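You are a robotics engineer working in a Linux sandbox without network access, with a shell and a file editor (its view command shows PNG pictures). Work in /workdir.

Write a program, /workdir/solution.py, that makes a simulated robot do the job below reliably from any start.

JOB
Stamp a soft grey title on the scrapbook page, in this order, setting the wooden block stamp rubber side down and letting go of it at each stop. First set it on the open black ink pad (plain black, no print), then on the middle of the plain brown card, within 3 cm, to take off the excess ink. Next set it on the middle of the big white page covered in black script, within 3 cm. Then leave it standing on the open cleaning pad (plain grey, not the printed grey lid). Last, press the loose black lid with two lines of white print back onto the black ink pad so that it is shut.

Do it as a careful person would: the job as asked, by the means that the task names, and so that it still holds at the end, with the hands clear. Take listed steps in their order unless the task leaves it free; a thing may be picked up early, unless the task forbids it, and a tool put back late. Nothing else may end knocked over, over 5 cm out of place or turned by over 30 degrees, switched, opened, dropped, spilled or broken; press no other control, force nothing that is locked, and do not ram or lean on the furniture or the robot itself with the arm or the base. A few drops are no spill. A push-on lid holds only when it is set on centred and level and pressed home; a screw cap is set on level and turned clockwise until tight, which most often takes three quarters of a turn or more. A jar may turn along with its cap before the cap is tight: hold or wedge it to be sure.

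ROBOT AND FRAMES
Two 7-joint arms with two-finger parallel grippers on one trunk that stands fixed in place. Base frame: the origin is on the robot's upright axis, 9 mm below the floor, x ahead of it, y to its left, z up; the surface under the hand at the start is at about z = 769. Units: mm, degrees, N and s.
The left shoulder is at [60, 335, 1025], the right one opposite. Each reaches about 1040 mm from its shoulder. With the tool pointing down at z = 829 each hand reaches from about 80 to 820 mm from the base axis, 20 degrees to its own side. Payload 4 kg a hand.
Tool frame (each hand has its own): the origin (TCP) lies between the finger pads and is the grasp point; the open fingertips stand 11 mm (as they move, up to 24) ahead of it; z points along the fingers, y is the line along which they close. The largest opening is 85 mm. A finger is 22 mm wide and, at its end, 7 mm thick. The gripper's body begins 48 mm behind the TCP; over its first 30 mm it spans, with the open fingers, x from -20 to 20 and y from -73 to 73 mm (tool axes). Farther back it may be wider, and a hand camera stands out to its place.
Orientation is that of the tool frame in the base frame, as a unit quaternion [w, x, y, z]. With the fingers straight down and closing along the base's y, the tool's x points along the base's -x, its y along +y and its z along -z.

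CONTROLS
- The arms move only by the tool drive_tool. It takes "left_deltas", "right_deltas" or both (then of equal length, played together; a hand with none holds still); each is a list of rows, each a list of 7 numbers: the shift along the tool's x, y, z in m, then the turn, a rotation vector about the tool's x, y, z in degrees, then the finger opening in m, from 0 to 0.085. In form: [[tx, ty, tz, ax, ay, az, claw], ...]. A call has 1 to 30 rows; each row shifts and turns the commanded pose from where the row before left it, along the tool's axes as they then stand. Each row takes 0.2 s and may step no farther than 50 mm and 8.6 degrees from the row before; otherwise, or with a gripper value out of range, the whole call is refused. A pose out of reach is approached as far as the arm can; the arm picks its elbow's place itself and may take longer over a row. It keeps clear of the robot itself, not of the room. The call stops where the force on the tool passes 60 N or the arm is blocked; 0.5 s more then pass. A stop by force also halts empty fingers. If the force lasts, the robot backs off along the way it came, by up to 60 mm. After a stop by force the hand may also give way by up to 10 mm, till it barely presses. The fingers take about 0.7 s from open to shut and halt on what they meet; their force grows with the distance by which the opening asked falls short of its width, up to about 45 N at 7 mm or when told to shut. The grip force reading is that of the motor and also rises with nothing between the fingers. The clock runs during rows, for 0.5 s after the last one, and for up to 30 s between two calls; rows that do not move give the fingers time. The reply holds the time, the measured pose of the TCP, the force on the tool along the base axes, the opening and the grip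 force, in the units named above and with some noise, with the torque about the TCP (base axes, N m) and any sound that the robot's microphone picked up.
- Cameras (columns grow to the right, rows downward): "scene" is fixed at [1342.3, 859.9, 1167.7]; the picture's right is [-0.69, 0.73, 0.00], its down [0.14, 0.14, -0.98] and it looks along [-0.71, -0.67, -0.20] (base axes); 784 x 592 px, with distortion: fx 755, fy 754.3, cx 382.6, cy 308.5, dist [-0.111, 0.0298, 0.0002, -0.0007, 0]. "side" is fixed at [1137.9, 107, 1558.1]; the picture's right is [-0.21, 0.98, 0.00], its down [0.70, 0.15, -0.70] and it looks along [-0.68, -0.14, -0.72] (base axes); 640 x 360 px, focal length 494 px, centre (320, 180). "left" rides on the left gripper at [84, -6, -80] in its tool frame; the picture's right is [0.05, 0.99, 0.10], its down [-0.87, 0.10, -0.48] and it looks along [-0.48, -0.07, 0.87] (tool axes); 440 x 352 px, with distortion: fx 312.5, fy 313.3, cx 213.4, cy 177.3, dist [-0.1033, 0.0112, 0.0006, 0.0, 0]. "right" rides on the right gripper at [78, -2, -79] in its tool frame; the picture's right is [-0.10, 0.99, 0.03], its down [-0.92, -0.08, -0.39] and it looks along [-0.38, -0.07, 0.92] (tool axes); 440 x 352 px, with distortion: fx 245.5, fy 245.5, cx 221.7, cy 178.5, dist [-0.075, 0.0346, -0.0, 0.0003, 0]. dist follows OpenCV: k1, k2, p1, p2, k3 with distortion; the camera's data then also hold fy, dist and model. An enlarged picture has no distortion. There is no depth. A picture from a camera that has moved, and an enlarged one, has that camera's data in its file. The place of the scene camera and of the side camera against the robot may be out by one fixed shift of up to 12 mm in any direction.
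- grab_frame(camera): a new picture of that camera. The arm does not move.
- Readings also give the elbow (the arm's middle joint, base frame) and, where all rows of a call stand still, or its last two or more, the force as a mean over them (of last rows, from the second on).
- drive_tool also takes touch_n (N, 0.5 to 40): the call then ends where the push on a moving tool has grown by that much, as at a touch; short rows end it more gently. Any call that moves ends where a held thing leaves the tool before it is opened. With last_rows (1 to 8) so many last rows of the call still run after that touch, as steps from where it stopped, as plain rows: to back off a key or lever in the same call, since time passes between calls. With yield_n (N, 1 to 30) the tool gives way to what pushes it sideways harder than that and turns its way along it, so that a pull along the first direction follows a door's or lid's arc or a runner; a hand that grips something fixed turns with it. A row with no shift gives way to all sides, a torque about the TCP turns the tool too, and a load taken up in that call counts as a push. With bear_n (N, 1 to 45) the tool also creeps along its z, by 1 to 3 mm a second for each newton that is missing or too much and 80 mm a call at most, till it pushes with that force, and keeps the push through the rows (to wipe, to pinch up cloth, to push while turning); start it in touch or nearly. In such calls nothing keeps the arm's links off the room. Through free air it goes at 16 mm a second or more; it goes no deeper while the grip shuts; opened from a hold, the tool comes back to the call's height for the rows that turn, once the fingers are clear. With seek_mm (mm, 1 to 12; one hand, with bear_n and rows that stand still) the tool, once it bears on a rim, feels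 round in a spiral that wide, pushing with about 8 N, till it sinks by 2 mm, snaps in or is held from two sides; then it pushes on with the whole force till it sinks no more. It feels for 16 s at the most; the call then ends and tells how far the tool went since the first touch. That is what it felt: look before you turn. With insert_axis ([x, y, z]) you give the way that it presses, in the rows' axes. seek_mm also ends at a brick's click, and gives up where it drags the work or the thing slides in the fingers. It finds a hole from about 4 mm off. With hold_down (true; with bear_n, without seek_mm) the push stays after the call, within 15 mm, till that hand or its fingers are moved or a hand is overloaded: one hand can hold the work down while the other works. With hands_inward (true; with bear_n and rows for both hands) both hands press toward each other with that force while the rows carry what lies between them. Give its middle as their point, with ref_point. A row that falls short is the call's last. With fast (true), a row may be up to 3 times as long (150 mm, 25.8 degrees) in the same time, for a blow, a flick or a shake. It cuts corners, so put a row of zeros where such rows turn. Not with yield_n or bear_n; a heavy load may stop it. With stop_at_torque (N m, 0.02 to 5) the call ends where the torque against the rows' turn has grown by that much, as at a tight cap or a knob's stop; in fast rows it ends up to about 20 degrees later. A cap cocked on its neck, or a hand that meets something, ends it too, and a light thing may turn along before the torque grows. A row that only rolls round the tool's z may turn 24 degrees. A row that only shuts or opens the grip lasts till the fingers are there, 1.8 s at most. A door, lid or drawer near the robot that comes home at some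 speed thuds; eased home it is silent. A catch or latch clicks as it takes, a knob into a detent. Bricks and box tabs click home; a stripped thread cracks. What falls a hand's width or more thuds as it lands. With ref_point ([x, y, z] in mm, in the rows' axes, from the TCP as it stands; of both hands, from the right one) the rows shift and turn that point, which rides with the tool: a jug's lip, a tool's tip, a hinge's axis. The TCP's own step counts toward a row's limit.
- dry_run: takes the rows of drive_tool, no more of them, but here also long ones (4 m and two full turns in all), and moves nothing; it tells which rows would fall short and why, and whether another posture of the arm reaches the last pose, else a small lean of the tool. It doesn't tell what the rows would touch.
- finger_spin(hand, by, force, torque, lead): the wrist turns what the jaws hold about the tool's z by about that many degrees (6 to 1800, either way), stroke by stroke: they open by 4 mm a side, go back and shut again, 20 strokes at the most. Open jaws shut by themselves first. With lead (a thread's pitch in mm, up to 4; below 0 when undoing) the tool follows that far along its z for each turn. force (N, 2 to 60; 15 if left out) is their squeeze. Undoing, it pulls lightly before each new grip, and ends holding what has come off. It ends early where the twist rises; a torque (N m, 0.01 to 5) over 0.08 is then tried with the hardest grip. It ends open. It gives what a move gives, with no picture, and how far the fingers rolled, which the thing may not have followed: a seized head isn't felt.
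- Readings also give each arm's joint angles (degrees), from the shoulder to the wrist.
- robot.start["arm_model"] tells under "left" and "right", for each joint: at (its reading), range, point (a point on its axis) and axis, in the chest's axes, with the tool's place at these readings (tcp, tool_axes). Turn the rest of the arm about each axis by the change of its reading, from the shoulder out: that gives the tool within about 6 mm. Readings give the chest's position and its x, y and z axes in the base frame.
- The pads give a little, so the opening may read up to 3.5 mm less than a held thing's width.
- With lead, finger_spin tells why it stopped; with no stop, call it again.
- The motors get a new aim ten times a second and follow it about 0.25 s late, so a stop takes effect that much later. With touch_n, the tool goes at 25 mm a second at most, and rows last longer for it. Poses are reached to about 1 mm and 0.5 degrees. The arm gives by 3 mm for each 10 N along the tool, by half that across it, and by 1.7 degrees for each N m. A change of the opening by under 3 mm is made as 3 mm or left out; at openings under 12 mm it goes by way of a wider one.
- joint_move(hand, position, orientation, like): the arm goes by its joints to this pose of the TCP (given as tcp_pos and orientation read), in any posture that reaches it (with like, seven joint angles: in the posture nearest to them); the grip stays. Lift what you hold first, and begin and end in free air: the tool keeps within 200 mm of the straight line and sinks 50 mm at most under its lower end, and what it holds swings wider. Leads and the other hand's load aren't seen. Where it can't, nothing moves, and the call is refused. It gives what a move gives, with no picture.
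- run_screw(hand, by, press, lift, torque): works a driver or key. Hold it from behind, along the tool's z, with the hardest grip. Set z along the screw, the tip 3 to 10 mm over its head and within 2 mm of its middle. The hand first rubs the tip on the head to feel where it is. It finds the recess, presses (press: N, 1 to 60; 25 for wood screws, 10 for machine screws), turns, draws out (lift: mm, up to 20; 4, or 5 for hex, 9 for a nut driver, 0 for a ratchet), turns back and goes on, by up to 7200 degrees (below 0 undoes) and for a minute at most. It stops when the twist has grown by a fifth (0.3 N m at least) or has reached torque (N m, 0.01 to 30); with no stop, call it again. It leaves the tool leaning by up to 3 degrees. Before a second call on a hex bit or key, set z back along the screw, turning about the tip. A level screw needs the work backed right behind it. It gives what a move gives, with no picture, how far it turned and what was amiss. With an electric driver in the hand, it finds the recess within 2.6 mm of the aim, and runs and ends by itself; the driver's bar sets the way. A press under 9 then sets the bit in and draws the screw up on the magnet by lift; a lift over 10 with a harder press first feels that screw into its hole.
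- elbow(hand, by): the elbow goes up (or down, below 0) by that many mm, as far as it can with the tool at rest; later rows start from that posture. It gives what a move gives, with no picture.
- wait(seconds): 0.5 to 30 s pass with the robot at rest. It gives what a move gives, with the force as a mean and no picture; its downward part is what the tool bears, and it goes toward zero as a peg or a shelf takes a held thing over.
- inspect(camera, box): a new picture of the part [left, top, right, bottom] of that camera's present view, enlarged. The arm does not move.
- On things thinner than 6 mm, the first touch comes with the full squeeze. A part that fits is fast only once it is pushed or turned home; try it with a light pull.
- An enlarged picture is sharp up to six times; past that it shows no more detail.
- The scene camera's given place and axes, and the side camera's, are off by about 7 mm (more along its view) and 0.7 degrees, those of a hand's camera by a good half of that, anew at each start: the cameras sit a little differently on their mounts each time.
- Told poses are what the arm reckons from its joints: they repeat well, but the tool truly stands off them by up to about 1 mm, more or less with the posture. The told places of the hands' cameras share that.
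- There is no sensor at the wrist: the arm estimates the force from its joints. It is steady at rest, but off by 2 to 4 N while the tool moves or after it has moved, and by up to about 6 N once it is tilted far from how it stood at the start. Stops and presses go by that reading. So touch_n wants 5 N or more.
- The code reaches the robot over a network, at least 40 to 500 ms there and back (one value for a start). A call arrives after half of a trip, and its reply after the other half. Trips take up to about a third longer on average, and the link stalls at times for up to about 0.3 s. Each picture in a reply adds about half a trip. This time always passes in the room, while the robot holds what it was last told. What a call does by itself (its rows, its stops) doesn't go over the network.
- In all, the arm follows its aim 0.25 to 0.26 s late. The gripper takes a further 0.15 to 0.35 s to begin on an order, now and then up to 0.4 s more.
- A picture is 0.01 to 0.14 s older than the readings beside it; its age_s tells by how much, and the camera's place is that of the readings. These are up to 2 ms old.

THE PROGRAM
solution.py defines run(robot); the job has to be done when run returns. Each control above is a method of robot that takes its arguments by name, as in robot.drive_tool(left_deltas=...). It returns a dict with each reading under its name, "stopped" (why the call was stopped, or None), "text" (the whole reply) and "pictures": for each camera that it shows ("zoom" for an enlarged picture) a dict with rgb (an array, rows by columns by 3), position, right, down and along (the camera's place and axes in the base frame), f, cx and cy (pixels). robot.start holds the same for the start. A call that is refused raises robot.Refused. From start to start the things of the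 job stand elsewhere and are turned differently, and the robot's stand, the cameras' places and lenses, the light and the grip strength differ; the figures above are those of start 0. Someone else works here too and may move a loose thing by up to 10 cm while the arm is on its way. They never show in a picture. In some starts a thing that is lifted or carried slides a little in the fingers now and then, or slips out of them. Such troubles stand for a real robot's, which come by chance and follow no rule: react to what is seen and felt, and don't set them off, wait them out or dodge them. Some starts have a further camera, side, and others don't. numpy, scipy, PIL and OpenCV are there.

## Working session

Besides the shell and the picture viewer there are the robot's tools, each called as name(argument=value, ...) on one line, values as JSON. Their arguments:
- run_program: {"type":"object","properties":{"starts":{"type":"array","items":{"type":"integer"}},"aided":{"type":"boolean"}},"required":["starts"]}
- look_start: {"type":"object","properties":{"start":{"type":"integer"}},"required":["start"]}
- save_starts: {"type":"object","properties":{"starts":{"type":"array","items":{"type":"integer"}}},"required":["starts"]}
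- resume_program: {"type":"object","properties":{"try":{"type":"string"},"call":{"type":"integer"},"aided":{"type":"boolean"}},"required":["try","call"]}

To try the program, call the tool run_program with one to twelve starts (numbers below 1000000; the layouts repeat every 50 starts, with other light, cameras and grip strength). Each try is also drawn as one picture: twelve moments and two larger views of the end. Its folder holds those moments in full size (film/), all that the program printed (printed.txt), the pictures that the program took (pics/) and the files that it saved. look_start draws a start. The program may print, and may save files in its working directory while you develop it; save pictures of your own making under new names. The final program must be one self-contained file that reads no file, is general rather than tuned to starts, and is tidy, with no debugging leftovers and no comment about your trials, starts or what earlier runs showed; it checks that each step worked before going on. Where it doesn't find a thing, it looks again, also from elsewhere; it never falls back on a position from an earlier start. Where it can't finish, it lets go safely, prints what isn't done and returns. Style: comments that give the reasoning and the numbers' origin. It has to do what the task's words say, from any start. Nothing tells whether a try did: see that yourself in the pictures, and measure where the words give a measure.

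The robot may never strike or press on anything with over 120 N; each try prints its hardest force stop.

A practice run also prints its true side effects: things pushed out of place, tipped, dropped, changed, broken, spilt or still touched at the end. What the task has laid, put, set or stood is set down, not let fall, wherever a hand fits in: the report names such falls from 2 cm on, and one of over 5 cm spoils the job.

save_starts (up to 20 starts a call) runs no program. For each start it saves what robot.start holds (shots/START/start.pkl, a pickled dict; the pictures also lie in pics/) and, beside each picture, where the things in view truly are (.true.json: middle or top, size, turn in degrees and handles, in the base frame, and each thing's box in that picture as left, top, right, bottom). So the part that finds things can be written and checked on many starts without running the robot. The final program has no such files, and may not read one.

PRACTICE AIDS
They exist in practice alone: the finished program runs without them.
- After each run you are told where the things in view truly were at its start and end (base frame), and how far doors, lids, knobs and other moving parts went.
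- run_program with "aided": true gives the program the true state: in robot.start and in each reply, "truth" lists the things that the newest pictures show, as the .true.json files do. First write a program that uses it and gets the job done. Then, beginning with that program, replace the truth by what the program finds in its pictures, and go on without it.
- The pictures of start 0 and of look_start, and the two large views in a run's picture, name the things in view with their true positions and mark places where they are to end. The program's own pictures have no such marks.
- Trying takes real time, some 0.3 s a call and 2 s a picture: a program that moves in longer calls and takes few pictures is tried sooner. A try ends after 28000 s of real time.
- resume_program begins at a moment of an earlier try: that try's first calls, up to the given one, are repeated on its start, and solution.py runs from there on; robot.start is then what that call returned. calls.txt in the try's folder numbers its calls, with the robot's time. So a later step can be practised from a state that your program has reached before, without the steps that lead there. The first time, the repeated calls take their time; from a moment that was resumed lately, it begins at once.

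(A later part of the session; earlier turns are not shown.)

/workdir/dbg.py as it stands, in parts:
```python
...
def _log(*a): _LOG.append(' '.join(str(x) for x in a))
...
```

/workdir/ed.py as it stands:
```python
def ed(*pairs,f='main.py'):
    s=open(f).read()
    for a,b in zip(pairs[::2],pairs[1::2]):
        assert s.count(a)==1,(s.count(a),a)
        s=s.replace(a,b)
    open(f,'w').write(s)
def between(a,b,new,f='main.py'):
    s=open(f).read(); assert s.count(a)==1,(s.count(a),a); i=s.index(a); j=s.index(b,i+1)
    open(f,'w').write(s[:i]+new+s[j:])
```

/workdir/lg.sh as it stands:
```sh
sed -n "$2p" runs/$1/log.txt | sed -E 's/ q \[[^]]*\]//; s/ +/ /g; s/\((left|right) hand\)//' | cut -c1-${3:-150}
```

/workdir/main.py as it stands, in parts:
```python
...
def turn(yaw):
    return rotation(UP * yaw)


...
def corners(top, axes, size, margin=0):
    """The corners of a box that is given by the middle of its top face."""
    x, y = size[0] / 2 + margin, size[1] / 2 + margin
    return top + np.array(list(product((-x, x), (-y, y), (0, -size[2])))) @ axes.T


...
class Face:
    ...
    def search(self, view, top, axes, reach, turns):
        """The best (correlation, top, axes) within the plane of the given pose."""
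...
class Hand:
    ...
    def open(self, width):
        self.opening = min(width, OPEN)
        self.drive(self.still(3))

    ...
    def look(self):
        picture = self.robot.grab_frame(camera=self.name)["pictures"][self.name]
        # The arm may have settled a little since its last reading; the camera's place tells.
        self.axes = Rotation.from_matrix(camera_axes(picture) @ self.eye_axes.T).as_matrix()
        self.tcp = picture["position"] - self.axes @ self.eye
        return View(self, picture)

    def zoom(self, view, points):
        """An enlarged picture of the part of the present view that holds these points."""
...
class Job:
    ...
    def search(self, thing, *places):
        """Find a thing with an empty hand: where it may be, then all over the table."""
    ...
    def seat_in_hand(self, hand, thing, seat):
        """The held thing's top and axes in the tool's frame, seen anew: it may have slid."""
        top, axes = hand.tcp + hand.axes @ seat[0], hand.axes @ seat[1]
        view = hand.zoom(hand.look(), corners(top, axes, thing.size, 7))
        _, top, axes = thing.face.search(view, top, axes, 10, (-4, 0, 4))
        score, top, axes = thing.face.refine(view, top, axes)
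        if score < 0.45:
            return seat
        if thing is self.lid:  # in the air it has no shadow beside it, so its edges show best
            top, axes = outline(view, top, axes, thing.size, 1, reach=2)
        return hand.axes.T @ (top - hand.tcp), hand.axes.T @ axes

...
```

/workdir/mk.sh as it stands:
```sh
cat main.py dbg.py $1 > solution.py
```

```bash
cd /workdir
cat > ev.sh <<'E'
# notable events of runs
for d in runs/$1*; do echo "== $d $(grep CPU $d/log.txt) t=$(grep -E '^ +[0-9]+ [0-9.]+ [dj] ' $d/log.txt | tail -1 | awk '{print $2}') reach=$(grep -c 'out of reach' $d/log.txt) jm=$(grep -cE '^ +[0-9]+ [0-9.]+ j ' $d/log.txt) gaps $(grep LID_GAP $d/log.txt | awk '{printf $2" "}') snap=$(grep -c snap $d/log.txt)"
grep -nE "PRINT [^D]|SEE .* False|CALIBRATE .* False|MOVED (kraft|script|stamp clean)" $d/log.txt | sed -E 's/None//g; s/\.0//g; s/ +/ /g; s/(False #[0-9]+).*/\1/' | cut -c1-130; done
E
sh mk.sh; sh ev.sh 018_start2
```

```text
== runs/018_start26 CPU 31 pics 92 t=458.9 reach=0 jm=1 gaps inf 1.47 0.63  snap=1
== runs/018_start28 CPU 29 pics 93 t=428.8 reach=0 jm=0 gaps inf 1.63 0.66  snap=1
139: MOVED kraft card [645, -454, 755] -> [646, -459, 754] 
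```

run_program(starts=[5,20,31,6,7,8], aided=true)

```text
start 5: the program ran to its end; ended at 437 s after 241 calls; force stops 0; side effects: none; picture: runs/019_start5/film.png
truly, at the start (base frame, mm): road trip stamp middle [535.0, 14.0, 769.0], turned 173.0 degrees; black ink pad middle [619.0, 117.0, 762.0], turned -179.0 degrees; kraft card middle [565.0, -391.0, 756.0], its own corners [[510.0, -360.0, 756.0], [520.0, -436.0, 756.0], [621.0, -421.0, 756.0], [610.0, -346.0, 756.0]], 100% lying open; script scrapbook page middle [614.0, -167.0, 756.0], its own corners [[448.0, -30.0, 756.0], [478.0, -334.0, 756.0], [781.0, -304.0, 756.0], [751.0, 0.0, 756.0]], 100% lying open; stamp cleaning pad middle [744.0, -178.0, 762.0], turned 112.0 degrees; mint card middle [449.0, 221.0, 756.0], its own corners [[393.0, 251.0, 756.0], [404.0, 176.0, 756.0], [504.0, 191.0, 756.0], [494.0, 266.0, 756.0]], 100% lying open; paper burnisher middle [460.0, 123.0, 759.0], turned 0.0 degrees; pink dotted paper middle [609.0, 255.0, 757.0], its own corners [[520.0, 315.0, 757.0], [549.0, 165.0, 757.0], [699.0, 195.0, 757.0], [669.0, 344.0, 757.0]], 100% lying open; green sprig paper middle [615.0, 263.0, 756.0], its own corners [[530.0, 331.0, 756.0], [547.0, 179.0, 756.0], [699.0, 196.0, 756.0], [682.0, 347.0, 756.0]], 100% lying open; glue stick cap middle [428.0, 412.0, 835.0], turned -136.0 degrees; yellow check paper middle [620.0, 272.0, 756.0], its own corners [[542.0, 346.0, 756.0], [545.0, 194.0, 756.0], [698.0, 197.0, 756.0], [694.0, 350.0, 756.0]], 100% lying open; embossing crank middle [588.0, 455.0, 879.0], turned to 0.0 degrees (shut 0.0, open 1440.0); glue stick middle [428.0, 412.0, 796.0], turned -136.0 degrees; ink dauber middle [384.0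, 381.0, 784.0], turned -85.0 degrees; black ink pad lid middle [752.0, 88.0, 760.0], turned -85.0 degrees; blank gift tag middle [707.0, 410.0, 756.0], its own corners [[734.0, 436.0, 756.0], [666.0, 429.0, 756.0], [670.0, 384.0, 756.0], [738.0, 391.0, 756.0]], 100% lying open
truly, at the end (base frame, mm): road trip stamp middle [745.0, -178.0, 781.0], turned 132.0 degrees; black ink pad middle [619.0, 116.0, 762.0], turned -179.0 degrees; kraft card middle [566.0, -391.0, 756.0], its own corners [[510.0, -361.0, 756.0], [521.0, -436.0, 756.0], [621.0, -422.0, 756.0], [610.0, -346.0, 756.0]], 100% lying open; script scrapbook page middle [614.0, -167.0, 756.0], its own corners [[448.0, -30.0, 756.0], [478.0, -334.0, 756.0], [781.0, -304.0, 756.0], [751.0, 0.0, 756.0]], 100% lying open; stamp cleaning pad middle [744.0, -178.0, 762.0], turned 112.0 degrees; embossing crank middle [588.0, 455.0, 879.0], turned to 0.0 degrees (shut 0.0, open 1440.0); glue stick cap middle [428.0, 412.0, 835.0], turned -136.0 degrees; embossing folder's lid middle [471.0, 549.0, 794.0], turned to -0.0 degrees (shut 0.0, open 110.0); embossing folder middle [474.0, 550.0, 789.0], slid to 0.0 (shut 0.0, open 200.0); embossing machine middle [577.0, 561.0, 813.0], turned -84.0 degrees; floral die cut middle [537.0, -552.0, 769.0], its own corners [[528.0, -531.0, 769.0], [526.0, -573.0, 769.0], [545.0, -573.0, 769.0], [547.0, -532.0, 769.0]], 100% lying open; narrow paper strip middle [526.0, -550.0, 768.0], its own corners [[477.0, -542.0, 766.0], [476.0, -550.0, 766.0], [576.0, -559.0, 768.0], [576.0, -550.0, 768.0]], 100% lying open; sage flowered scrap middle [492.0, -566.0, 766.0], its own corners [[473.0, -550.0, 766.0], [474.0, -582.0, 766.0], [510.0, -581.0, 767.0], [509.0, -549.0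, 767.0]], 100% lying open; black paper pennant middle [494.0, -582.0, 768.0], its own corners [[497.0, -568.0, 768.0], [486.0, -585.0, 768.0], [501.0, -587.0, 768.0], [497.0, -568.0, 768.0]], 100% lying open; kraft paper strip middle [508.0, -604.0, 769.0], its own corners [[501.0, -566.0, 769.0], [503.0, -641.0, 769.0], [515.0, -641.0, 769.0], [513.0, -566.0, 769.0]], 100% lying open; yellow honeycomb tag middle [563.0, -541.0, 769.0], its own corners [[559.0, -524.0, 768.0], [554.0, -558.0, 769.0], [571.0, -558.0, 769.0], [568.0, -524.0, 768.0]], 100% lying open
truly, parts that move: embossing crank turns from 0 (shut) to 1440 (open) degrees: 0 at the start, 0 to 0 on the way, 0 at the end; embossing folder's lid turns from 0 (shut) to 110 (open) degrees: -0 at the start, -0 to -0 on the way, -0 at the end; embossing folder slides from 0 (shut) to 200 (open) mm: 0 at the start, 0 to 0 on the way, 0 at the end; punch lever turns from 0 (shut) to 12 (open) degrees: -0 at the start, -0 to -0 on the way, -0 at the end; album cover turns from 0 (shut) to 180 (open) degrees: -0 at the start, -0 to -0 on the way, -0 at the end; paper pad's cover turns from 0 (shut) to 180 (open) degrees: -0 at the start, -0 to -0 on the way, -0 at the end

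start 20: the program ran to its end; ended at 452 s after 254 calls; force stops 0; side effects: none; picture: runs/019_start20/film.png
truly, at the start (base frame, mm): road trip stamp middle [572.0, -115.0, 773.0], turned 112.0 degrees; black ink pad middle [721.0, -10.0, 766.0], turned 179.0 degrees; kraft card middle [567.0, -526.0, 761.0], its own corners [[516.0, -488.0, 761.0], [517.0, -565.0, 761.0], [618.0, -563.0, 761.0], [617.0, -487.0, 761.0]], 100% lying open; script scrapbook page middle [645.0, -311.0, 761.0], its own corners [[499.0, -153.0, 761.0], [488.0, -457.0, 761.0], [792.0, -468.0, 761.0], [803.0, -164.0, 761.0]], 100% lying open; stamp cleaning pad middle [659.0, -182.0, 767.0], turned 63.0 degrees; mint card middle [533.0, 96.0, 761.0], its own corners [[481.0, 134.0, 761.0], [482.0, 57.0, 761.0], [584.0, 58.0, 761.0], [583.0, 135.0, 761.0]], 100% lying open; paper burnisher middle [494.0, -11.0, 763.0], turned -55.0 degrees; ink dauber middle [490.0, 263.0, 788.0], turned -92.0 degrees; glue stick cap middle [648.0, 270.0, 840.0], turned -124.0 degrees; glue stick middle [648.0, 270.0, 801.0], turned -124.0 degrees; embossing crank middle [731.0, 297.0, 883.0], turned to 0.0 degrees (shut 0.0, open 1440.0); pink dotted paper middle [696.0, 108.0, 761.0], its own corners [[615.0, 179.0, 761.0], [625.0, 27.0, 761.0], [777.0, 37.0, 761.0], [768.0, 189.0, 761.0]], 100% lying open; long white offcut middle [384.0, -615.0, 759.0], its own corners [[379.0, -536.0, 759.0], [381.0, -694.0, 759.0], [390.0, -694.0, 759.0], [388.0, -536.0, 759.0]], 100% lying open; green sprig paper middle [703.0, 116.0, 761.0], its own corners [[628.0, 194.0, 761.0], [625.0, 42.0, 761.0], [777.0, 38.0, 761.0], [781.0, 190.0, 761.0]], 100% lying open; coffee mug middle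 [719.0, -615.0, 807.0], turned -96.0 degrees; yellow check paper middle [709.0, 124.0, 761.0], its own corners [[642.0, 208.0, 761.0], [625.0, 56.0, 761.0], [776.0, 40.0, 761.0], [793.0, 191.0, 761.0]], 100% lying open
truly, at the end (base frame, mm): road trip stamp middle [660.0, -182.0, 786.0], turned -127.0 degrees; black ink pad middle [723.0, -8.0, 766.0], turned 179.0 degrees; kraft card middle [567.0, -527.0, 761.0], its own corners [[516.0, -489.0, 761.0], [517.0, -565.0, 761.0], [618.0, -564.0, 761.0], [618.0, -488.0, 761.0]], 100% lying open; script scrapbook page middle [645.0, -311.0, 761.0], its own corners [[499.0, -153.0, 761.0], [488.0, -458.0, 761.0], [792.0, -468.0, 761.0], [803.0, -164.0, 761.0]], 100% lying open; stamp cleaning pad middle [659.0, -182.0, 767.0], turned 63.0 degrees; narrow paper strip middle [507.0, -679.0, 772.0], its own corners [[459.0, -664.0, 771.0], [457.0, -672.0, 771.0], [555.0, -694.0, 773.0], [557.0, -685.0, 773.0]], 100% lying open; floral die cut middle [517.0, -682.0, 774.0], its own corners [[512.0, -660.0, 774.0], [504.0, -701.0, 773.0], [523.0, -704.0, 774.0], [530.0, -663.0, 774.0]], 100% lying open; yellow honeycomb tag middle [545.0, -674.0, 773.0], its own corners [[543.0, -657.0, 773.0], [534.0, -690.0, 774.0], [551.0, -692.0, 774.0], [552.0, -658.0, 773.0]], 100% lying open; embossing folder's lid middle [629.0, 407.0, 798.0], turned to -0.0 degrees (shut 0.0, open 110.0); sage flowered scrap middle [471.0, -689.0, 771.0], its own corners [[455.0, -671.0, 770.0], [451.0, -703.0, 770.0], [487.0, -707.0, 772.0], [490.0, -676.0, 771.0]], 100% lying open; embossing folder middle [633.0, 407.0, 793.0], slid to 0.0 (shut 0.0, open 200.0); long white offcut middle [384.0, -615.0, 759.0], its own corners [[379.0, -536.0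, 759.0], [381.0, -694.0, 759.0], [390.0, -694.0, 759.0], [388.0, -536.0, 759.0]], 100% lying open; orange paper strip middle [539.0, -702.0, 774.0], its own corners [[493.0, -691.0, 774.0], [492.0, -702.0, 774.0], [586.0, -712.0, 773.0], [587.0, -701.0, 774.0]], 100% lying open; cream paper strip middle [600.0, -672.0, 772.0], its own corners [[525.0, -658.0, 772.0], [524.0, -675.0, 772.0], [676.0, -687.0, 772.0], [677.0, -670.0, 772.0]], 100% lying open; white square card middle [523.0, -721.0, 773.0], its own corners [[491.0, -678.0, 772.0], [480.0, -753.0, 772.0], [555.0, -764.0, 772.0], [566.0, -688.0, 773.0]], 100% lying open; kraft paper strip middle [482.0, -729.0, 774.0], its own corners [[480.0, -691.0, 774.0], [472.0, -766.0, 773.0], [484.0, -767.0, 773.0], [492.0, -692.0, 774.0]], 100% lying open
truly, parts that move: embossing crank turns from 0 (shut) to 1440 (open) degrees: 0 at the start, 0 to 0 on the way, 0 at the end; embossing folder's lid turns from 0 (shut) to 110 (open) degrees: -0 at the start, -0 to -0 on the way, -0 at the end; embossing folder slides from 0 (shut) to 200 (open) mm: 0 at the start, 0 to 0 on the way, 0 at the end; paper pad's cover turns from 0 (shut) to 180 (open) degrees: -0 at the start, -0 to -0 on the way, -0 at the end
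Trouble with the stamp: it slipped out of the fingers. Looking again.

start 31: the program ran to its end; ended at 429 s after 250 calls; force stops 0; side effects: none; picture: runs/019_start31/film.png
truly, at the start (base frame, mm): road trip stamp middle [478.0, -85.0, 767.0], turned -109.0 degrees; black ink pad middle [624.0, -39.0, 760.0], turned -78.0 degrees; kraft card middle [491.0, -485.0, 754.0], its own corners [[443.0, -445.0, 754.0], [439.0, -521.0, 754.0], [540.0, -526.0, 754.0], [544.0, -450.0, 754.0]], 100% lying open; script scrapbook page middle [583.0, -275.0, 754.0], its own corners [[447.0, -109.0, 754.0], [417.0, -412.0, 754.0], [720.0, -442.0, 754.0], [750.0, -139.0, 754.0]], 100% lying open; stamp cleaning pad middle [731.0, -158.0, 760.0], turned 122.0 degrees; glue stick cap middle [599.0, 282.0, 834.0], turned -91.0 degrees; glue stick middle [599.0, 282.0, 794.0], turned -91.0 degrees; mint card middle [497.0, 138.0, 754.0], its own corners [[448.0, 178.0, 754.0], [444.0, 102.0, 754.0], [545.0, 97.0, 754.0], [549.0, 173.0, 754.0]], 100% lying open; ink dauber middle [464.0, 307.0, 782.0], turned -96.0 degrees; embossing crank middle [716.0, 336.0, 877.0], turned to 0.0 degrees (shut 0.0, open 1440.0); pink dotted paper middle [661.0, 139.0, 755.0], its own corners [[584.0, 216.0, 755.0], [584.0, 63.0, 755.0], [737.0, 63.0, 755.0], [737.0, 216.0, 755.0]], 100% lying open; green sprig paper middle [667.0, 147.0, 755.0], its own corners [[598.0, 229.0, 755.0], [585.0, 77.0, 755.0], [737.0, 64.0, 755.0], [750.0, 216.0, 755.0]], 100% lying open; paper burnisher middle [480.0, 12.0, 757.0], turned -50.0 degrees; yellow check paper middle [674.0, 154.0, 754.0], its own corners [[612.0, 242.0, 754.0], [586.0, 92.0, 754.0], [736.0, 66.0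, 754.0], [763.0, 216.0, 754.0]], 100% lying open; coffee mug middle [638.0, -584.0, 801.0], turned -100.0 degrees; journaling pen middle [794.0, -418.0, 758.0], turned -96.0 degrees
truly, at the end (base frame, mm): road trip stamp middle [730.0, -157.0, 779.0], turned 142.0 degrees; black ink pad middle [626.0, -36.0, 760.0], turned -78.0 degrees; kraft card middle [492.0, -486.0, 754.0], its own corners [[443.0, -445.0, 754.0], [439.0, -521.0, 754.0], [540.0, -526.0, 754.0], [544.0, -450.0, 754.0]], 100% lying open; script scrapbook page middle [583.0, -275.0, 754.0], its own corners [[447.0, -109.0, 754.0], [417.0, -412.0, 754.0], [720.0, -442.0, 754.0], [750.0, -139.0, 754.0]], 100% lying open; stamp cleaning pad middle [731.0, -158.0, 760.0], turned 122.0 degrees; cream paper strip middle [515.0, -634.0, 767.0], its own corners [[441.0, -614.0, 767.0], [439.0, -631.0, 767.0], [589.0, -653.0, 767.0], [592.0, -636.0, 767.0]], 100% lying open; embossing folder's lid middle [628.0, 458.0, 792.0], turned to -0.0 degrees (shut 0.0, open 110.0); yellow honeycomb tag middle [460.0, -632.0, 768.0], its own corners [[459.0, -614.0, 768.0], [448.0, -647.0, 769.0], [465.0, -650.0, 769.0], [468.0, -616.0, 768.0]], 100% lying open; coffee mug middle [638.0, -584.0, 801.0], turned -100.0 degrees; floral die cut middle [432.0, -638.0, 769.0], its own corners [[427.0, -615.0, 769.0], [418.0, -656.0, 768.0], [436.0, -660.0, 769.0], [446.0, -620.0, 769.0]], 100% lying open; narrow paper strip middle [422.0, -634.0, 767.0], its own corners [[375.0, -616.0, 766.0], [373.0, -624.0, 766.0], [469.0, -652.0, 768.0], [471.0, -644.0, 768.0]], 100% lying open; orange paper strip middle [453.0, -659.0, 769.0], its own corners [[407.0, -645.0, 770.0], [405.0, -656.0, 769.0], [498.0, -672.0, 768.0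], [500.0, -661.0, 769.0]], 100% lying open; gear lever photo middle [511.0, -684.0, 771.0], its own corners [[442.0, -624.0, 774.0], [430.0, -725.0, 769.0], [581.0, -743.0, 770.0], [593.0, -642.0, 774.0]], 100% lying open; truck photo middle [508.0, -686.0, 771.0], its own corners [[439.0, -627.0, 773.0], [426.0, -727.0, 769.0], [577.0, -746.0, 769.0], [590.0, -646.0, 773.0]], 100% lying open; barcode strip middle [507.0, -687.0, 770.0], its own corners [[359.0, -649.0, 772.0], [356.0, -662.0, 771.0], [655.0, -725.0, 767.0], [657.0, -711.0, 768.0]], 100% lying open; white square card middle [435.0, -677.0, 768.0], its own corners [[405.0, -632.0, 768.0], [390.0, -706.0, 767.0], [465.0, -722.0, 768.0], [480.0, -647.0, 768.0]], 100% lying open
truly, parts that move: embossing crank turns from 0 (shut) to 1440 (open) degrees: 0 at the start, 0 to 0 on the way, 0 at the end; embossing folder's lid turns from 0 (shut) to 110 (open) degrees: -0 at the start, -0 to -0 on the way, -0 at the end; embossing folder slides from 0 (shut) to 200 (open) mm: 0 at the start, 0 to 0 on the way, 0 at the end; paper pad's cover turns from 0 (shut) to 180 (open) degrees: -0 at the start, -0 to -0 on the way, -0 at the end; album cover turns from 0 (shut) to 180 (open) degrees: -0 at the start, -0 to -0 on the way, -0 at the end
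Trouble with the stamp: it slipped out of the fingers. Looking again.

start 6: the program ran to its end; ended at 357 s after 232 calls; force stops 0; side effects: none; picture: runs/019_start6/film.png
truly, at the start (base frame, mm): road trip stamp middle [654.0, -39.0, 782.0], turned 92.0 degrees; black ink pad middle [593.0, -122.0, 775.0], turned -87.0 degrees; kraft card middle [549.0, -554.0, 770.0], its own corners [[499.0, -514.0, 770.0], [497.0, -591.0, 770.0], [599.0, -593.0, 770.0], [601.0, -517.0, 770.0]], 100% lying open; script scrapbook page middle [636.0, -342.0, 770.0], its own corners [[495.0, -179.0, 770.0], [473.0, -483.0, 770.0], [777.0, -505.0, 770.0], [799.0, -201.0, 770.0]], 100% lying open; stamp cleaning pad middle [741.0, -322.0, 776.0], turned -148.0 degrees; glue stick cap middle [640.0, 225.0, 849.0], turned -146.0 degrees; mint card middle [538.0, 69.0, 770.0], its own corners [[489.0, 108.0, 770.0], [487.0, 32.0, 770.0], [588.0, 29.0, 770.0], [590.0, 106.0, 770.0]], 100% lying open; ink dauber middle [502.0, 237.0, 797.0], turned -95.0 degrees; glue stick middle [640.0, 225.0, 810.0], turned -146.0 degrees; embossing crank middle [744.0, 262.0, 892.0], turned to 0.0 degrees (shut 0.0, open 1440.0); paper burnisher middle [558.0, -45.0, 772.0], turned 21.0 degrees; pink dotted paper middle [702.0, 75.0, 770.0], its own corners [[624.0, 149.0, 770.0], [628.0, -3.0, 770.0], [781.0, 1.0, 770.0], [777.0, 153.0, 770.0]], 100% lying open; green sprig paper middle [709.0, 82.0, 770.0], its own corners [[638.0, 163.0, 770.0], [628.0, 11.0, 770.0], [780.0, 2.0, 770.0], [790.0, 154.0, 770.0]], 100% lying open; yellow check paper middle [716.0, 90.0, 770.0], its own corners [[652.0, 177.0, 770.0], [629.0, 26.0, 770.0], [780.0, 3.0, 770.0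], [802.0, 154.0, 770.0]], 100% lying open; embossing folder's lid middle [647.0, 376.0, 807.0], turned to -0.0 degrees (shut 0.0, open 110.0); embossing folder middle [650.0, 376.0, 802.0], slid to 0.0 (shut 0.0, open 200.0)
truly, at the end (base frame, mm): road trip stamp middle [742.0, -323.0, 795.0], turned 32.0 degrees; black ink pad middle [595.0, -118.0, 775.0], turned -87.0 degrees; kraft card middle [549.0, -554.0, 770.0], its own corners [[499.0, -515.0, 770.0], [497.0, -591.0, 770.0], [599.0, -593.0, 770.0], [601.0, -517.0, 770.0]], 100% lying open; script scrapbook page middle [636.0, -342.0, 770.0], its own corners [[495.0, -179.0, 770.0], [473.0, -483.0, 770.0], [777.0, -505.0, 770.0], [799.0, -201.0, 770.0]], 100% lying open; stamp cleaning pad middle [741.0, -322.0, 776.0], turned -148.0 degrees; yellow honeycomb tag middle [521.0, -701.0, 783.0], its own corners [[520.0, -684.0, 782.0], [510.0, -717.0, 784.0], [527.0, -720.0, 784.0], [529.0, -686.0, 782.0]], 100% lying open; narrow paper strip middle [484.0, -704.0, 782.0], its own corners [[436.0, -687.0, 781.0], [434.0, -696.0, 781.0], [531.0, -721.0, 783.0], [533.0, -713.0, 783.0]], 100% lying open; floral die cut middle [494.0, -708.0, 784.0], its own corners [[489.0, -685.0, 784.0], [480.0, -726.0, 783.0], [499.0, -730.0, 784.0], [507.0, -689.0, 784.0]], 100% lying open; cream paper strip middle [577.0, -701.0, 782.0], its own corners [[502.0, -684.0, 782.0], [500.0, -701.0, 782.0], [652.0, -719.0, 782.0], [654.0, -702.0, 782.0]], 100% lying open; sage flowered scrap middle [447.0, -713.0, 781.0], its own corners [[432.0, -695.0, 780.0], [426.0, -726.0, 780.0], [462.0, -732.0, 782.0], [467.0, -701.0, 782.0]], 100% lying open; orange paper strip middle [515.0, -729.0, 784.0], its own corners [[469.0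, -716.0, 785.0], [467.0, -727.0, 784.0], [561.0, -741.0, 783.0], [563.0, -730.0, 784.0]], 100% lying open; embossing folder's lid middle [647.0, 376.0, 807.0], turned to -0.0 degrees (shut 0.0, open 110.0); long white offcut middle [363.0, -636.0, 768.0], its own corners [[361.0, -557.0, 768.0], [357.0, -715.0, 768.0], [366.0, -715.0, 768.0], [370.0, -557.0, 768.0]], 100% lying open; embossing folder middle [650.0, 376.0, 802.0], slid to 0.0 (shut 0.0, open 200.0); white square card middle [498.0, -747.0, 783.0], its own corners [[467.0, -702.0, 783.0], [454.0, -777.0, 782.0], [528.0, -791.0, 783.0], [542.0, -716.0, 783.0]], 100% lying open; coffee mug middle [698.0, -649.0, 816.0], turned -98.0 degrees
truly, parts that move: embossing crank turns from 0 (shut) to 1440 (open) degrees: 0 at the start, 0 to 0 on the way, 0 at the end; embossing folder's lid turns from 0 (shut) to 110 (open) degrees: -0 at the start, -0 to -0 on the way, -0 at the end; embossing folder slides from 0 (shut) to 200 (open) mm: 0 at the start, 0 to 0 on the way, 0 at the end; paper pad's cover turns from 0 (shut) to 180 (open) degrees: -0 at the start, -0 to -0 on the way, -0 at the end

start 7: the program ran to its end; ended at 397 s after 257 calls; force stops 0; side effects: none; picture: runs/019_start7/film.png
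truly, at the start (base frame, mm): road trip stamp middle [604.0, -38.0, 775.0], turned -91.0 degrees; black ink pad middle [707.0, -71.0, 768.0], turned 150.0 degrees; kraft card middle [549.0, -476.0, 762.0], its own corners [[499.0, -437.0, 762.0], [498.0, -513.0, 762.0], [599.0, -515.0, 762.0], [601.0, -439.0, 762.0]], 100% lying open; script scrapbook page middle [635.0, -263.0, 762.0], its own corners [[493.0, -101.0, 762.0], [472.0, -405.0, 762.0], [776.0, -426.0, 762.0], [797.0, -122.0, 762.0]], 100% lying open; stamp cleaning pad middle [812.0, -245.0, 768.0], turned -13.0 degrees; mint card middle [535.0, 147.0, 762.0], its own corners [[485.0, 186.0, 762.0], [484.0, 110.0, 762.0], [585.0, 108.0, 762.0], [587.0, 184.0, 762.0]], 100% lying open; paper burnisher middle [556.0, 28.0, 765.0], turned 0.0 degrees; glue stick cap middle [583.0, 338.0, 841.0], turned -137.0 degrees; embossing crank middle [677.0, 335.0, 885.0], turned to 0.0 degrees (shut 0.0, open 1440.0); ink dauber middle [498.0, 315.0, 790.0], turned -94.0 degrees; pink dotted paper middle [699.0, 154.0, 763.0], its own corners [[621.0, 228.0, 763.0], [625.0, 75.0, 763.0], [778.0, 80.0, 763.0], [773.0, 232.0, 763.0]], 100% lying open; glue stick middle [583.0, 338.0, 802.0], turned -137.0 degrees; green sprig paper middle [706.0, 161.0, 762.0], its own corners [[634.0, 242.0, 762.0], [625.0, 89.0, 762.0], [778.0, 81.0, 762.0], [786.0, 233.0, 762.0]], 100% lying open; yellow check paper middle [712.0, 169.0, 762.0], its own corners [[648.0, 255.0, 762.0], [626.0, 104.0, 762.0], [777.0, 82.0, 762.0], [799.0, 233.0, 762.0]], 100% lying open; embossing folder's lid middle [603.0, 465.0, 800.0], turned to -0.0 degrees (shut 0.0, open 110.0); embossing folder middle [606.0, 465.0, 795.0], slid to 0.0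 (shut 0.0, open 200.0)
truly, at the end (base frame, mm): road trip stamp middle [812.0, -245.0, 787.0], turned -13.0 degrees; black ink pad middle [709.0, -70.0, 768.0], turned 150.0 degrees; kraft card middle [550.0, -475.0, 762.0], its own corners [[500.0, -436.0, 762.0], [498.0, -512.0, 762.0], [600.0, -515.0, 762.0], [602.0, -438.0, 762.0]], 100% lying open; script scrapbook page middle [635.0, -263.0, 762.0], its own corners [[493.0, -101.0, 762.0], [472.0, -405.0, 762.0], [776.0, -426.0, 762.0], [797.0, -122.0, 762.0]], 100% lying open; stamp cleaning pad middle [812.0, -245.0, 768.0], turned -13.0 degrees; embossing folder's lid middle [603.0, 465.0, 800.0], turned to -0.0 degrees (shut 0.0, open 110.0); embossing folder middle [606.0, 465.0, 795.0], slid to 0.0 (shut 0.0, open 200.0); yellow honeycomb tag middle [522.0, -624.0, 776.0], its own corners [[521.0, -606.0, 775.0], [511.0, -639.0, 777.0], [528.0, -642.0, 776.0], [530.0, -608.0, 775.0]], 100% lying open; floral die cut middle [494.0, -630.0, 777.0], its own corners [[489.0, -608.0, 777.0], [481.0, -649.0, 776.0], [500.0, -653.0, 776.0], [508.0, -612.0, 777.0]], 100% lying open; narrow paper strip middle [484.0, -626.0, 775.0], its own corners [[437.0, -610.0, 774.0], [435.0, -618.0, 774.0], [532.0, -643.0, 775.0], [534.0, -635.0, 775.0]], 100% lying open; orange paper strip middle [516.0, -651.0, 777.0], its own corners [[470.0, -639.0, 778.0], [468.0, -650.0, 777.0], [562.0, -663.0, 776.0], [564.0, -652.0, 776.0]], 100% lying open; sage flowered scrap middle [448.0, -636.0, 774.0], its own corners [[432.0, -617.0, 773.0], [427.0, -649.0, 773.0], [463.0, -655.0, 775.0], [468.0, -623.0, 775.0]], 100% lying open; cream paper strip middle [578.0, -623.0, 775.0], its own corners [[503.0, -607.0, 775.0],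 [501.0, -623.0, 775.0], [653.0, -640.0, 775.0], [654.0, -624.0, 775.0]], 100% lying open; glue stick cap middle [583.0, 338.0, 841.0], turned -137.0 degrees; white square card middle [499.0, -669.0, 775.0], its own corners [[468.0, -625.0, 776.0], [455.0, -700.0, 775.0], [530.0, -713.0, 775.0], [543.0, -638.0, 776.0]], 100% lying open; kraft paper strip middle [458.0, -676.0, 777.0], its own corners [[457.0, -638.0, 777.0], [446.0, -712.0, 776.0], [458.0, -714.0, 776.0], [469.0, -640.0, 777.0]], 100% lying open
truly, parts that move: embossing crank turns from 0 (shut) to 1440 (open) degrees: 0 at the start, 0 to 0 on the way, 0 at the end; embossing folder's lid turns from 0 (shut) to 110 (open) degrees: -0 at the start, -0 to -0 on the way, -0 at the end; embossing folder slides from 0 (shut) to 200 (open) mm: 0 at the start, 0 to 0 on the way, 0 at the end; paper pad's cover turns from 0 (shut) to 180 (open) degrees: -0 at the start, -0 to -0 on the way, -0 at the end; album cover turns from 0 (shut) to 180 (open) degrees: -0 at the start, -0 to -0 on the way, -0 at the end
Trouble with the stamp: the fingers missed the stamp. Looking again.

start 8: the program ran to its end; ended at 383 s after 234 calls; force stops 0; side effects: none; picture: runs/019_start8/film.png
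truly, at the start (base frame, mm): road trip stamp middle [523.0, -34.0, 769.0], turned 71.0 degrees; black ink pad middle [617.0, 1.0, 762.0], turned 111.0 degrees; kraft card middle [573.0, -453.0, 756.0], its own corners [[518.0, -421.0, 756.0], [528.0, -497.0, 756.0], [628.0, -484.0, 756.0], [618.0, -408.0, 756.0]], 100% lying open; script scrapbook page middle [625.0, -229.0, 756.0], its own corners [[460.0, -90.0, 756.0], [486.0, -394.0, 756.0], [790.0, -368.0, 756.0], [764.0, -65.0, 756.0]], 100% lying open; stamp cleaning pad middle [818.0, -253.0, 762.0], turned -54.0 degrees; glue stick cap middle [528.0, 320.0, 836.0], turned -58.0 degrees; mint card middle [464.0, 161.0, 756.0], its own corners [[409.0, 192.0, 756.0], [419.0, 116.0, 756.0], [520.0, 130.0, 756.0], [510.0, 205.0, 756.0]], 100% lying open; glue stick middle [528.0, 320.0, 797.0], turned -58.0 degrees; pink dotted paper middle [625.0, 193.0, 757.0], its own corners [[536.0, 254.0, 757.0], [564.0, 104.0, 757.0], [714.0, 132.0, 757.0], [686.0, 281.0, 757.0]], 100% lying open; green sprig paper middle [631.0, 201.0, 757.0], its own corners [[547.0, 270.0, 757.0], [562.0, 118.0, 757.0], [714.0, 132.0, 757.0], [699.0, 284.0, 757.0]], 100% lying open; paper burnisher middle [440.0, 59.0, 759.0], turned -40.0 degrees; yellow check paper middle [636.0, 209.0, 756.0], its own corners [[559.0, 285.0, 756.0], [560.0, 133.0, 756.0], [713.0, 134.0, 756.0], [711.0, 286.0, 756.0]], 100% lying open; embossing crank middle [658.0, 385.0, 879.0], turned to 0.0 degrees (shut 0.0, open 1440.0); ink dauber middle [401.0, 321.0, 784.0], turned -85.0 degrees; black ink pad lid middle [766.0, 24.0, 760.0], turned -85.0 degrees; blank gift tag middle [725.0, 347.0, 756.0], its own corners [[752.0, 372.0, 756.0], [684.0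, 366.0, 756.0], [687.0, 321.0, 756.0], [756.0, 327.0, 756.0]], 100% lying open
truly, at the end (base frame, mm): road trip stamp middle [818.0, -252.0, 781.0], turned -34.0 degrees; black ink pad middle [616.0, 4.0, 762.0], turned 111.0 degrees; kraft card middle [573.0, -453.0, 756.0], its own corners [[518.0, -421.0, 756.0], [528.0, -497.0, 756.0], [628.0, -484.0, 756.0], [618.0, -408.0, 756.0]], 100% lying open; script scrapbook page middle [625.0, -229.0, 756.0], its own corners [[460.0, -90.0, 756.0], [486.0, -394.0, 756.0], [790.0, -368.0, 756.0], [764.0, -65.0, 756.0]], 100% lying open; stamp cleaning pad middle [818.0, -253.0, 762.0], turned -54.0 degrees; embossing folder's lid middle [549.0, 487.0, 794.0], turned to -0.0 degrees (shut 0.0, open 110.0); embossing folder middle [553.0, 488.0, 789.0], slid to 0.0 (shut 0.0, open 200.0); embossing crank middle [658.0, 385.0, 879.0], turned to 0.0 degrees (shut 0.0, open 1440.0); narrow paper strip middle [532.0, -611.0, 769.0], its own corners [[482.0, -602.0, 768.0], [482.0, -611.0, 768.0], [581.0, -620.0, 770.0], [582.0, -612.0, 770.0]], 100% lying open; floral die cut middle [542.0, -613.0, 771.0], its own corners [[534.0, -592.0, 771.0], [532.0, -634.0, 770.0], [551.0, -635.0, 771.0], [553.0, -593.0, 771.0]], 100% lying open; black paper pennant middle [521.0, -630.0, 770.0], its own corners [[524.0, -616.0, 770.0], [513.0, -632.0, 770.0], [527.0, -636.0, 770.0], [524.0, -616.0, 770.0]], 100% lying open; yellow honeycomb tag middle [569.0, -603.0, 770.0], its own corners [[564.0, -586.0, 769.0], [560.0, -619.0, 771.0], [577.0, -620.0, 771.0], [574.0, -586.0, 769.0]], 100% lying open; sage flowered scrap middle [497.0, -626.0, 768.0], its own corners [[479.0, -610.0, 767.0], [479.0, -642.0, 767.0], [515.0, -642.0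, 769.0], [515.0, -610.0, 769.0]], 100% lying open; orange paper strip middle [567.0, -630.0, 771.0], its own corners [[519.0, -626.0, 772.0], [519.0, -637.0, 771.0], [614.0, -635.0, 770.0], [614.0, -624.0, 771.0]], 100% lying open; glue stick cap middle [528.0, 320.0, 836.0], turned -58.0 degrees; white square card middle [552.0, -651.0, 770.0], its own corners [[515.0, -612.0, 770.0], [514.0, -688.0, 769.0], [590.0, -690.0, 770.0], [591.0, -614.0, 770.0]], 100% lying open
truly, parts that move: embossing crank turns from 0 (shut) to 1440 (open) degrees: 0 at the start, 0 to 0 on the way, 0 at the end; embossing folder's lid turns from 0 (shut) to 110 (open) degrees: -0 at the start, -0 to -0 on the way, -0 at the end; embossing folder slides from 0 (shut) to 200 (open) mm: 0 at the start, 0 to 0 on the way, 0 at the end; paper pad's cover turns from 0 (shut) to 180 (open) degrees: -0 at the start, -0 to -0 on the way, -0 at the end; punch lever turns from 0 (shut) to 12 (open) degrees: -0 at the start, -0 to -0 on the way, -0 at the end
```

```bash
cd /workdir && sh ev.sh 019; n=$(grep -n "missed" runs/019_start7/log.txt | cut -d: -f1); sh lg.sh 019_start7 $((n-8)),$((n-1)) 140; for s in 20 31; do sed -E 's/ +/ /g; s/F \[[^]]*\]//' runs/019_start$s/log.txt | cut -c1-100 | sed -n 3,6p; done
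```

```text
== runs/019_start20 CPU 35 pics 98 t=452.1 reach=0 jm=0 gaps inf 1.08 0.42  snap=1
79:PRINT Trouble with the stamp: it slipped out of the fingers. Looking again.
== runs/019_start31 CPU 32 pics 98 t=429.2 reach=0 jm=0 gaps inf 0.73 0.59  snap=1
122:PRINT Trouble with the stamp: it slipped out of the fingers. Looking again.
== runs/019_start5 CPU 31 pics 92 t=436.5 reach=0 jm=0 gaps inf 1.66 0.62  snap=1
== runs/019_start6 CPU 33 pics 92 t=356.7 reach=0 jm=0 gaps inf 1.78 0.54  snap=1
== runs/019_start7 CPU 33 pics 99 t=396.5 reach=0 jm=0 gaps inf 1.65 0.48  snap=1
76:PRINT Trouble with the stamp: the fingers missed the stamp. Looking again.
== runs/019_start8 CPU 33 pics 94 t=383.2 reach=0 jm=0 gaps inf 1.82 0.09  snap=1
50:SEE black lid False #31
SEE stamp True #38 [604.06 -38.39 787.93] ((89.3), (26.0), (0.0)) ERR [ 0.06 -0.39 -0.07] yaw 0.3 tilt 0.0/0
 84 147.4 d right 3 [604.4, -43.6, 884.1] 89 19 F [-2.1, -0.1, -1.7] w 40.0 
 85 149.4 d right 7 [603.4, -42.6, 827.7] 90 19 F [-0.9, -0.9, 0.6] w 40.0 
 MOVED road trip stamp [604.0, -38.0, 775.0] -91.0 -> [539.0, -55.0, 775.0] -81.0 0
 86 152.3 d right 12 [603.6, -42.9, 793.7] 90 19 F [-1.1, 0.6, 1.8] w 40.0 ['touch_n'] 
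 87 153.7 d right 3 [603.6, -42.9, 793.7] 90 19 F [-1.2, 0.6, 1.9] w 32.0 
 88 156.2 d right 8 [603.3, -42.8, 796.8] 89 19 F [-0.8, 0.3, 0.0] w 16.0 ['touch_n'] 
 89 157.2 d right 2 [603.2, -42.8, 796.6] 89 19 F [-0.8, 0.3, 0.0] w 16.0 
 3 15.8 d right 30 [501.1, -526.1, 1054.8] -13 14  w 85.1 q [ -4 15 29 91 -13 63 22] 
 4 18.1 d right 8 [499.2, -540.8, 1058.9] 0 15  w 85.1 q [-11 16 26 89 -17 65 41] 
 5 19.9 d left 5 [500.2, 469.9, 1059.3] 0 25  w 85.1 q [-14 6 12 104 -16 49 34] 
 7 23.7 d left 13 [500.8, 150.5, 1058.5] 0 25  w 85.1 q [ 22 9 -9 100 18 51 -40] 
 3 15.9 d right 30 [502.5, -525.1, 1054.9] -13 14  w 85.2 q [ -5 15 28 90 -13 64 22] 
 4 18.3 d right 8 [499.8, -540.1, 1058.3] 0 15  w 85.2 q [-12 16 25 89 -17 65 41] 
 5 20.0 d left 5 [499.5, 470.1, 1059.0] 0 25  w 85.2 q [-29 6 -5 104 -13 48 31] 
 7 23.8 d left 13 [499.7, 150.2, 1058.3] 0 25  w 85.2 q [ 10 10 -24 100 22 51 -43] 
```

View /workdir/runs/019_start7/film.png

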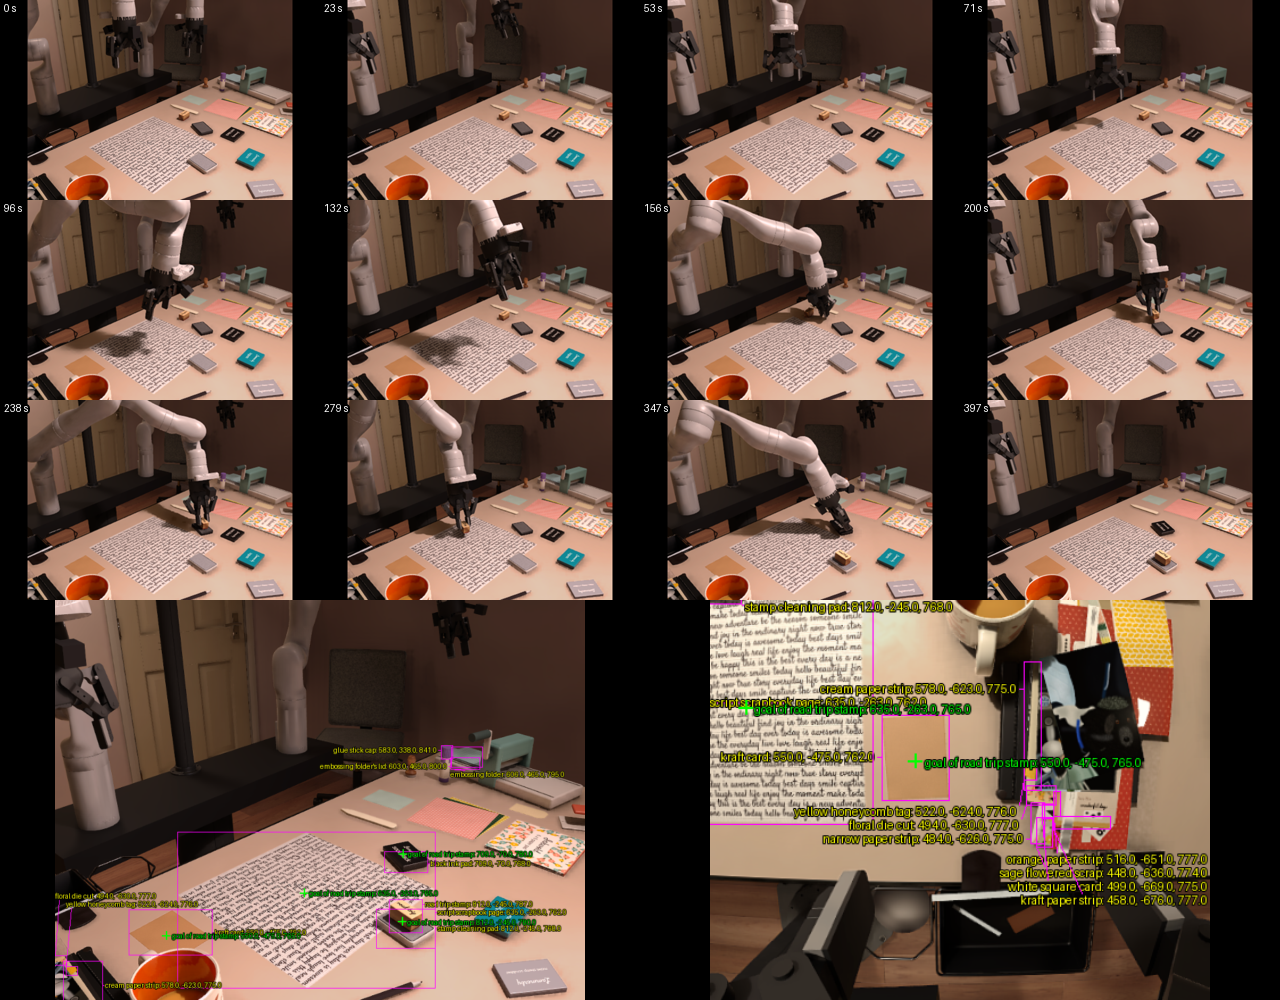

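```bash
cd /workdir && sh lg.sh 019_start20 72,92 130; echo; sh lg.sh 019_start31 114,130 130; grep -h SEAT_IN runs/01[89]*/log.txt | sed -E 's/.* d (\[[^]]*\] \[[^]]*\]).*/\1/; s/[][]//g' | awk '{m=sqrt($1^2+$2^2+$3^2); r=sqrt($4^2+$5^2+$6^2); if(m>2.5||r>3) print}'
```

```text
 86 179.2 d left 8 [568.9, -111.4, 795.8] -69 19 F [0.9, -1.4, -0.6] w 24.1 ['touch_n'] 
 MOVED road trip stamp [572.0, -115.0, 773.0] 112.0 -> [571.0, -115.0, 776.0] 112.0 1
 87 180.3 d left 2 [568.8, -111.4, 795.7] -69 19 F [0.8, -1.4, -0.5] w 24.1 
 88 181.9 d left 4 [569.2, -110.8, 814.3] -69 19 F [0.8, -0.1, -0.2] w 24.1 
 MOVED road trip stamp [571.0, -115.0, 776.0] 112.0 -> [571.0, -115.0, 795.0] 112.0 1
 89 185.2 d left 15 [652.9, -8.7, 814.0] -1 19 F [-0.8, -0.7, 2.8] w 14.8 stopped in row 14 : the held thing left the tool; the co
 MOVED road trip stamp [571.0, -115.0, 795.0] 112.0 -> [649.0, -17.0, 773.0] -179.0 0
PRINT Trouble with the stamp: it slipped out of the fingers. Looking again.
 90 186.8 d left 3 [652.9, -8.9, 814.0] -1 19 F [-0.9, -0.8, 2.8] w 31.1 
 91 189.1 d left 8 [652.3, -9.3, 890.7] -1 19 F [-1.9, -1.3, 0.9] w 31.1 
 92 191.7 d left 9 [652.7, -8.8, 990.4] -1 19 F [-0.6, -1.6, 1.7] w 85.1 
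 93 194.4 d left 10 [579.9, -37.3, 990.3] -34 25 F [-0.7, -0.8, 2.2] w 85.1 
SEARCH #38 0.96
SEARCH #38 0.92
REFINE #39 0.99
SEE stamp True #39 [649.33 -17.55 786.49] ((-179.3), (26.0), (0.0)) ERR [ 0.33 -0.55 0.49] yaw -0.3 tilt 0.0/0
 96 198.2 d left 6 [679.4, -4.5, 990.7] -28 25 F [-0.5, 0.0, 2.7] w 85.1 
SPOT #40 [[(0.77, [720.0, -10.0])]]
OUTLINE #41 [ 1.3 -0.02 0. ] -1.00
SEE ink pad True #41 [721.63 -10.21 772.49] ((-1.0), (12.0), (0.0)) ERR [ 0.63 -0.21 0.49] yaw 0.0 tilt 0.0/0
PLAN stamp>ink pad 1.0 right q2 lean 19

 MOVED road trip stamp [624.0, -39.0, 779.0] -97.0 -> [624.0, -39.0, 782.0] -97.0 1
 112 211.3 d right 2 [623.4, -42.0, 800.7] 83 19 F [0.5, 1.8, -0.4] w 24.0 
 113 212.7 d right 3 [623.2, -42.0, 808.7] 83 19 F [0.9, 1.0, -1.3] w 24.0 
 MOVED road trip stamp [624.0, -39.0, 782.0] -97.0 -> [624.0, -39.0, 790.0] -97.0 1
 114 216.7 d right 16 [484.1, -265.8, 807.4] 55 19 F [0.5, 0.8, 0.0] w 24.0 
 MOVED road trip stamp [624.0, -39.0, 790.0] -97.0 -> [486.0, -263.0, 788.0] -125.0 0
 115 219.1 d right 16 [438.1, -447.4, 807.1] 35 19 F [-0.1, 1.9, -0.4] w 13.2 stopped in row 10 : the held thing left the tool; th
 MOVED road trip stamp [486.0, -263.0, 788.0] -125.0 -> [466.0, -366.0, 767.0] -130.0 0
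PRINT Trouble with the stamp: it slipped out of the fingers. Looking again.
 116 220.7 d right 3 [438.1, -447.8, 806.8] 35 19 F [0.1, 1.1, -0.6] w 28.8 
 117 223.0 d right 8 [437.8, -447.6, 884.3] 35 19 F [-0.6, 0.8, -1.3] w 28.8 
 118 225.6 d right 9 [437.4, -447.5, 983.0] 35 19 F [0.0, 0.0, -0.9] w 85.2 
 119 228.8 d right 12 [432.1, -405.6, 984.1] -9 25 F [0.1, -0.6, -1.1] w 85.2 
SEARCH #48 0.91
SEARCH #48 0.88
REFINE #49 1.00
SEE stamp True #49 [ 467.49 -364.5 779.39] ((50.2), (26.0), (0.0)) ERR [ 1.49 1.5 -0.61] yaw 0.2 tilt 0.0/0
-1.24  1.23  4.67 -0.84  0.84  0.  
-2.37 -0.3   4.58  0.11 -2.01  0.18
-0.8   0.26  2.51 -0.72  0.11 -0.39
```

```bash
cd /workdir && python3 - <<'E'
from ed import *
ed('''        view = hand.zoom(hand.look(), corners(top, axes, thing.size, 7))
        _, top, axes = thing.face.search(view, top, axes, 10, (-4, 0, 4))
''','''        view = hand.look()
        _, top, axes = thing.face.search(view, top, axes, 30, range(-12, 13, 4))
        view = hand.zoom(view, corners(top, axes, thing.size, 7))
''')
E
cp main.py main_v3.py
cat > x_moved.py <<'E'

# every belief is displaced by ~100 mm before its step; the lid is dropped once on the way
_pe=Job.persist; _rng=np.random.default_rng(1); _S={'n':0}
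def _persist(s,attempt,*things):
    if len(things)==2 and attempt!=s.try_keep:
        for t in things[1:]+((things[0],) if things[0] is s.lid else ()):
            a=_rng.uniform(0,360)+s.page.top[0]*7; t.top=t.top+turn(a)[:,0]*100; t.axes=t.axes@turn(_rng.uniform(-20,20)); _log('PRINT shifted',t.name,round(a%360))
    return _pe(s,attempt,*things)
Job.persist=_persist
_hv=Job.hover
def _hover(s,hand,thing,*a):
    if thing is s.lid and not _S['n']:
        _S['n']=1; o=hand.opening; h=hand.holds; hand.holds=None; hand.open(hand.width+8); hand.holds=h; _log('PRINT dropped lid'); hand.open(o)
    return _hv(s,hand,thing,*a)
Job.hover=_hover
E
sh mk.sh x_moved.py
```

```text
(no output)
```

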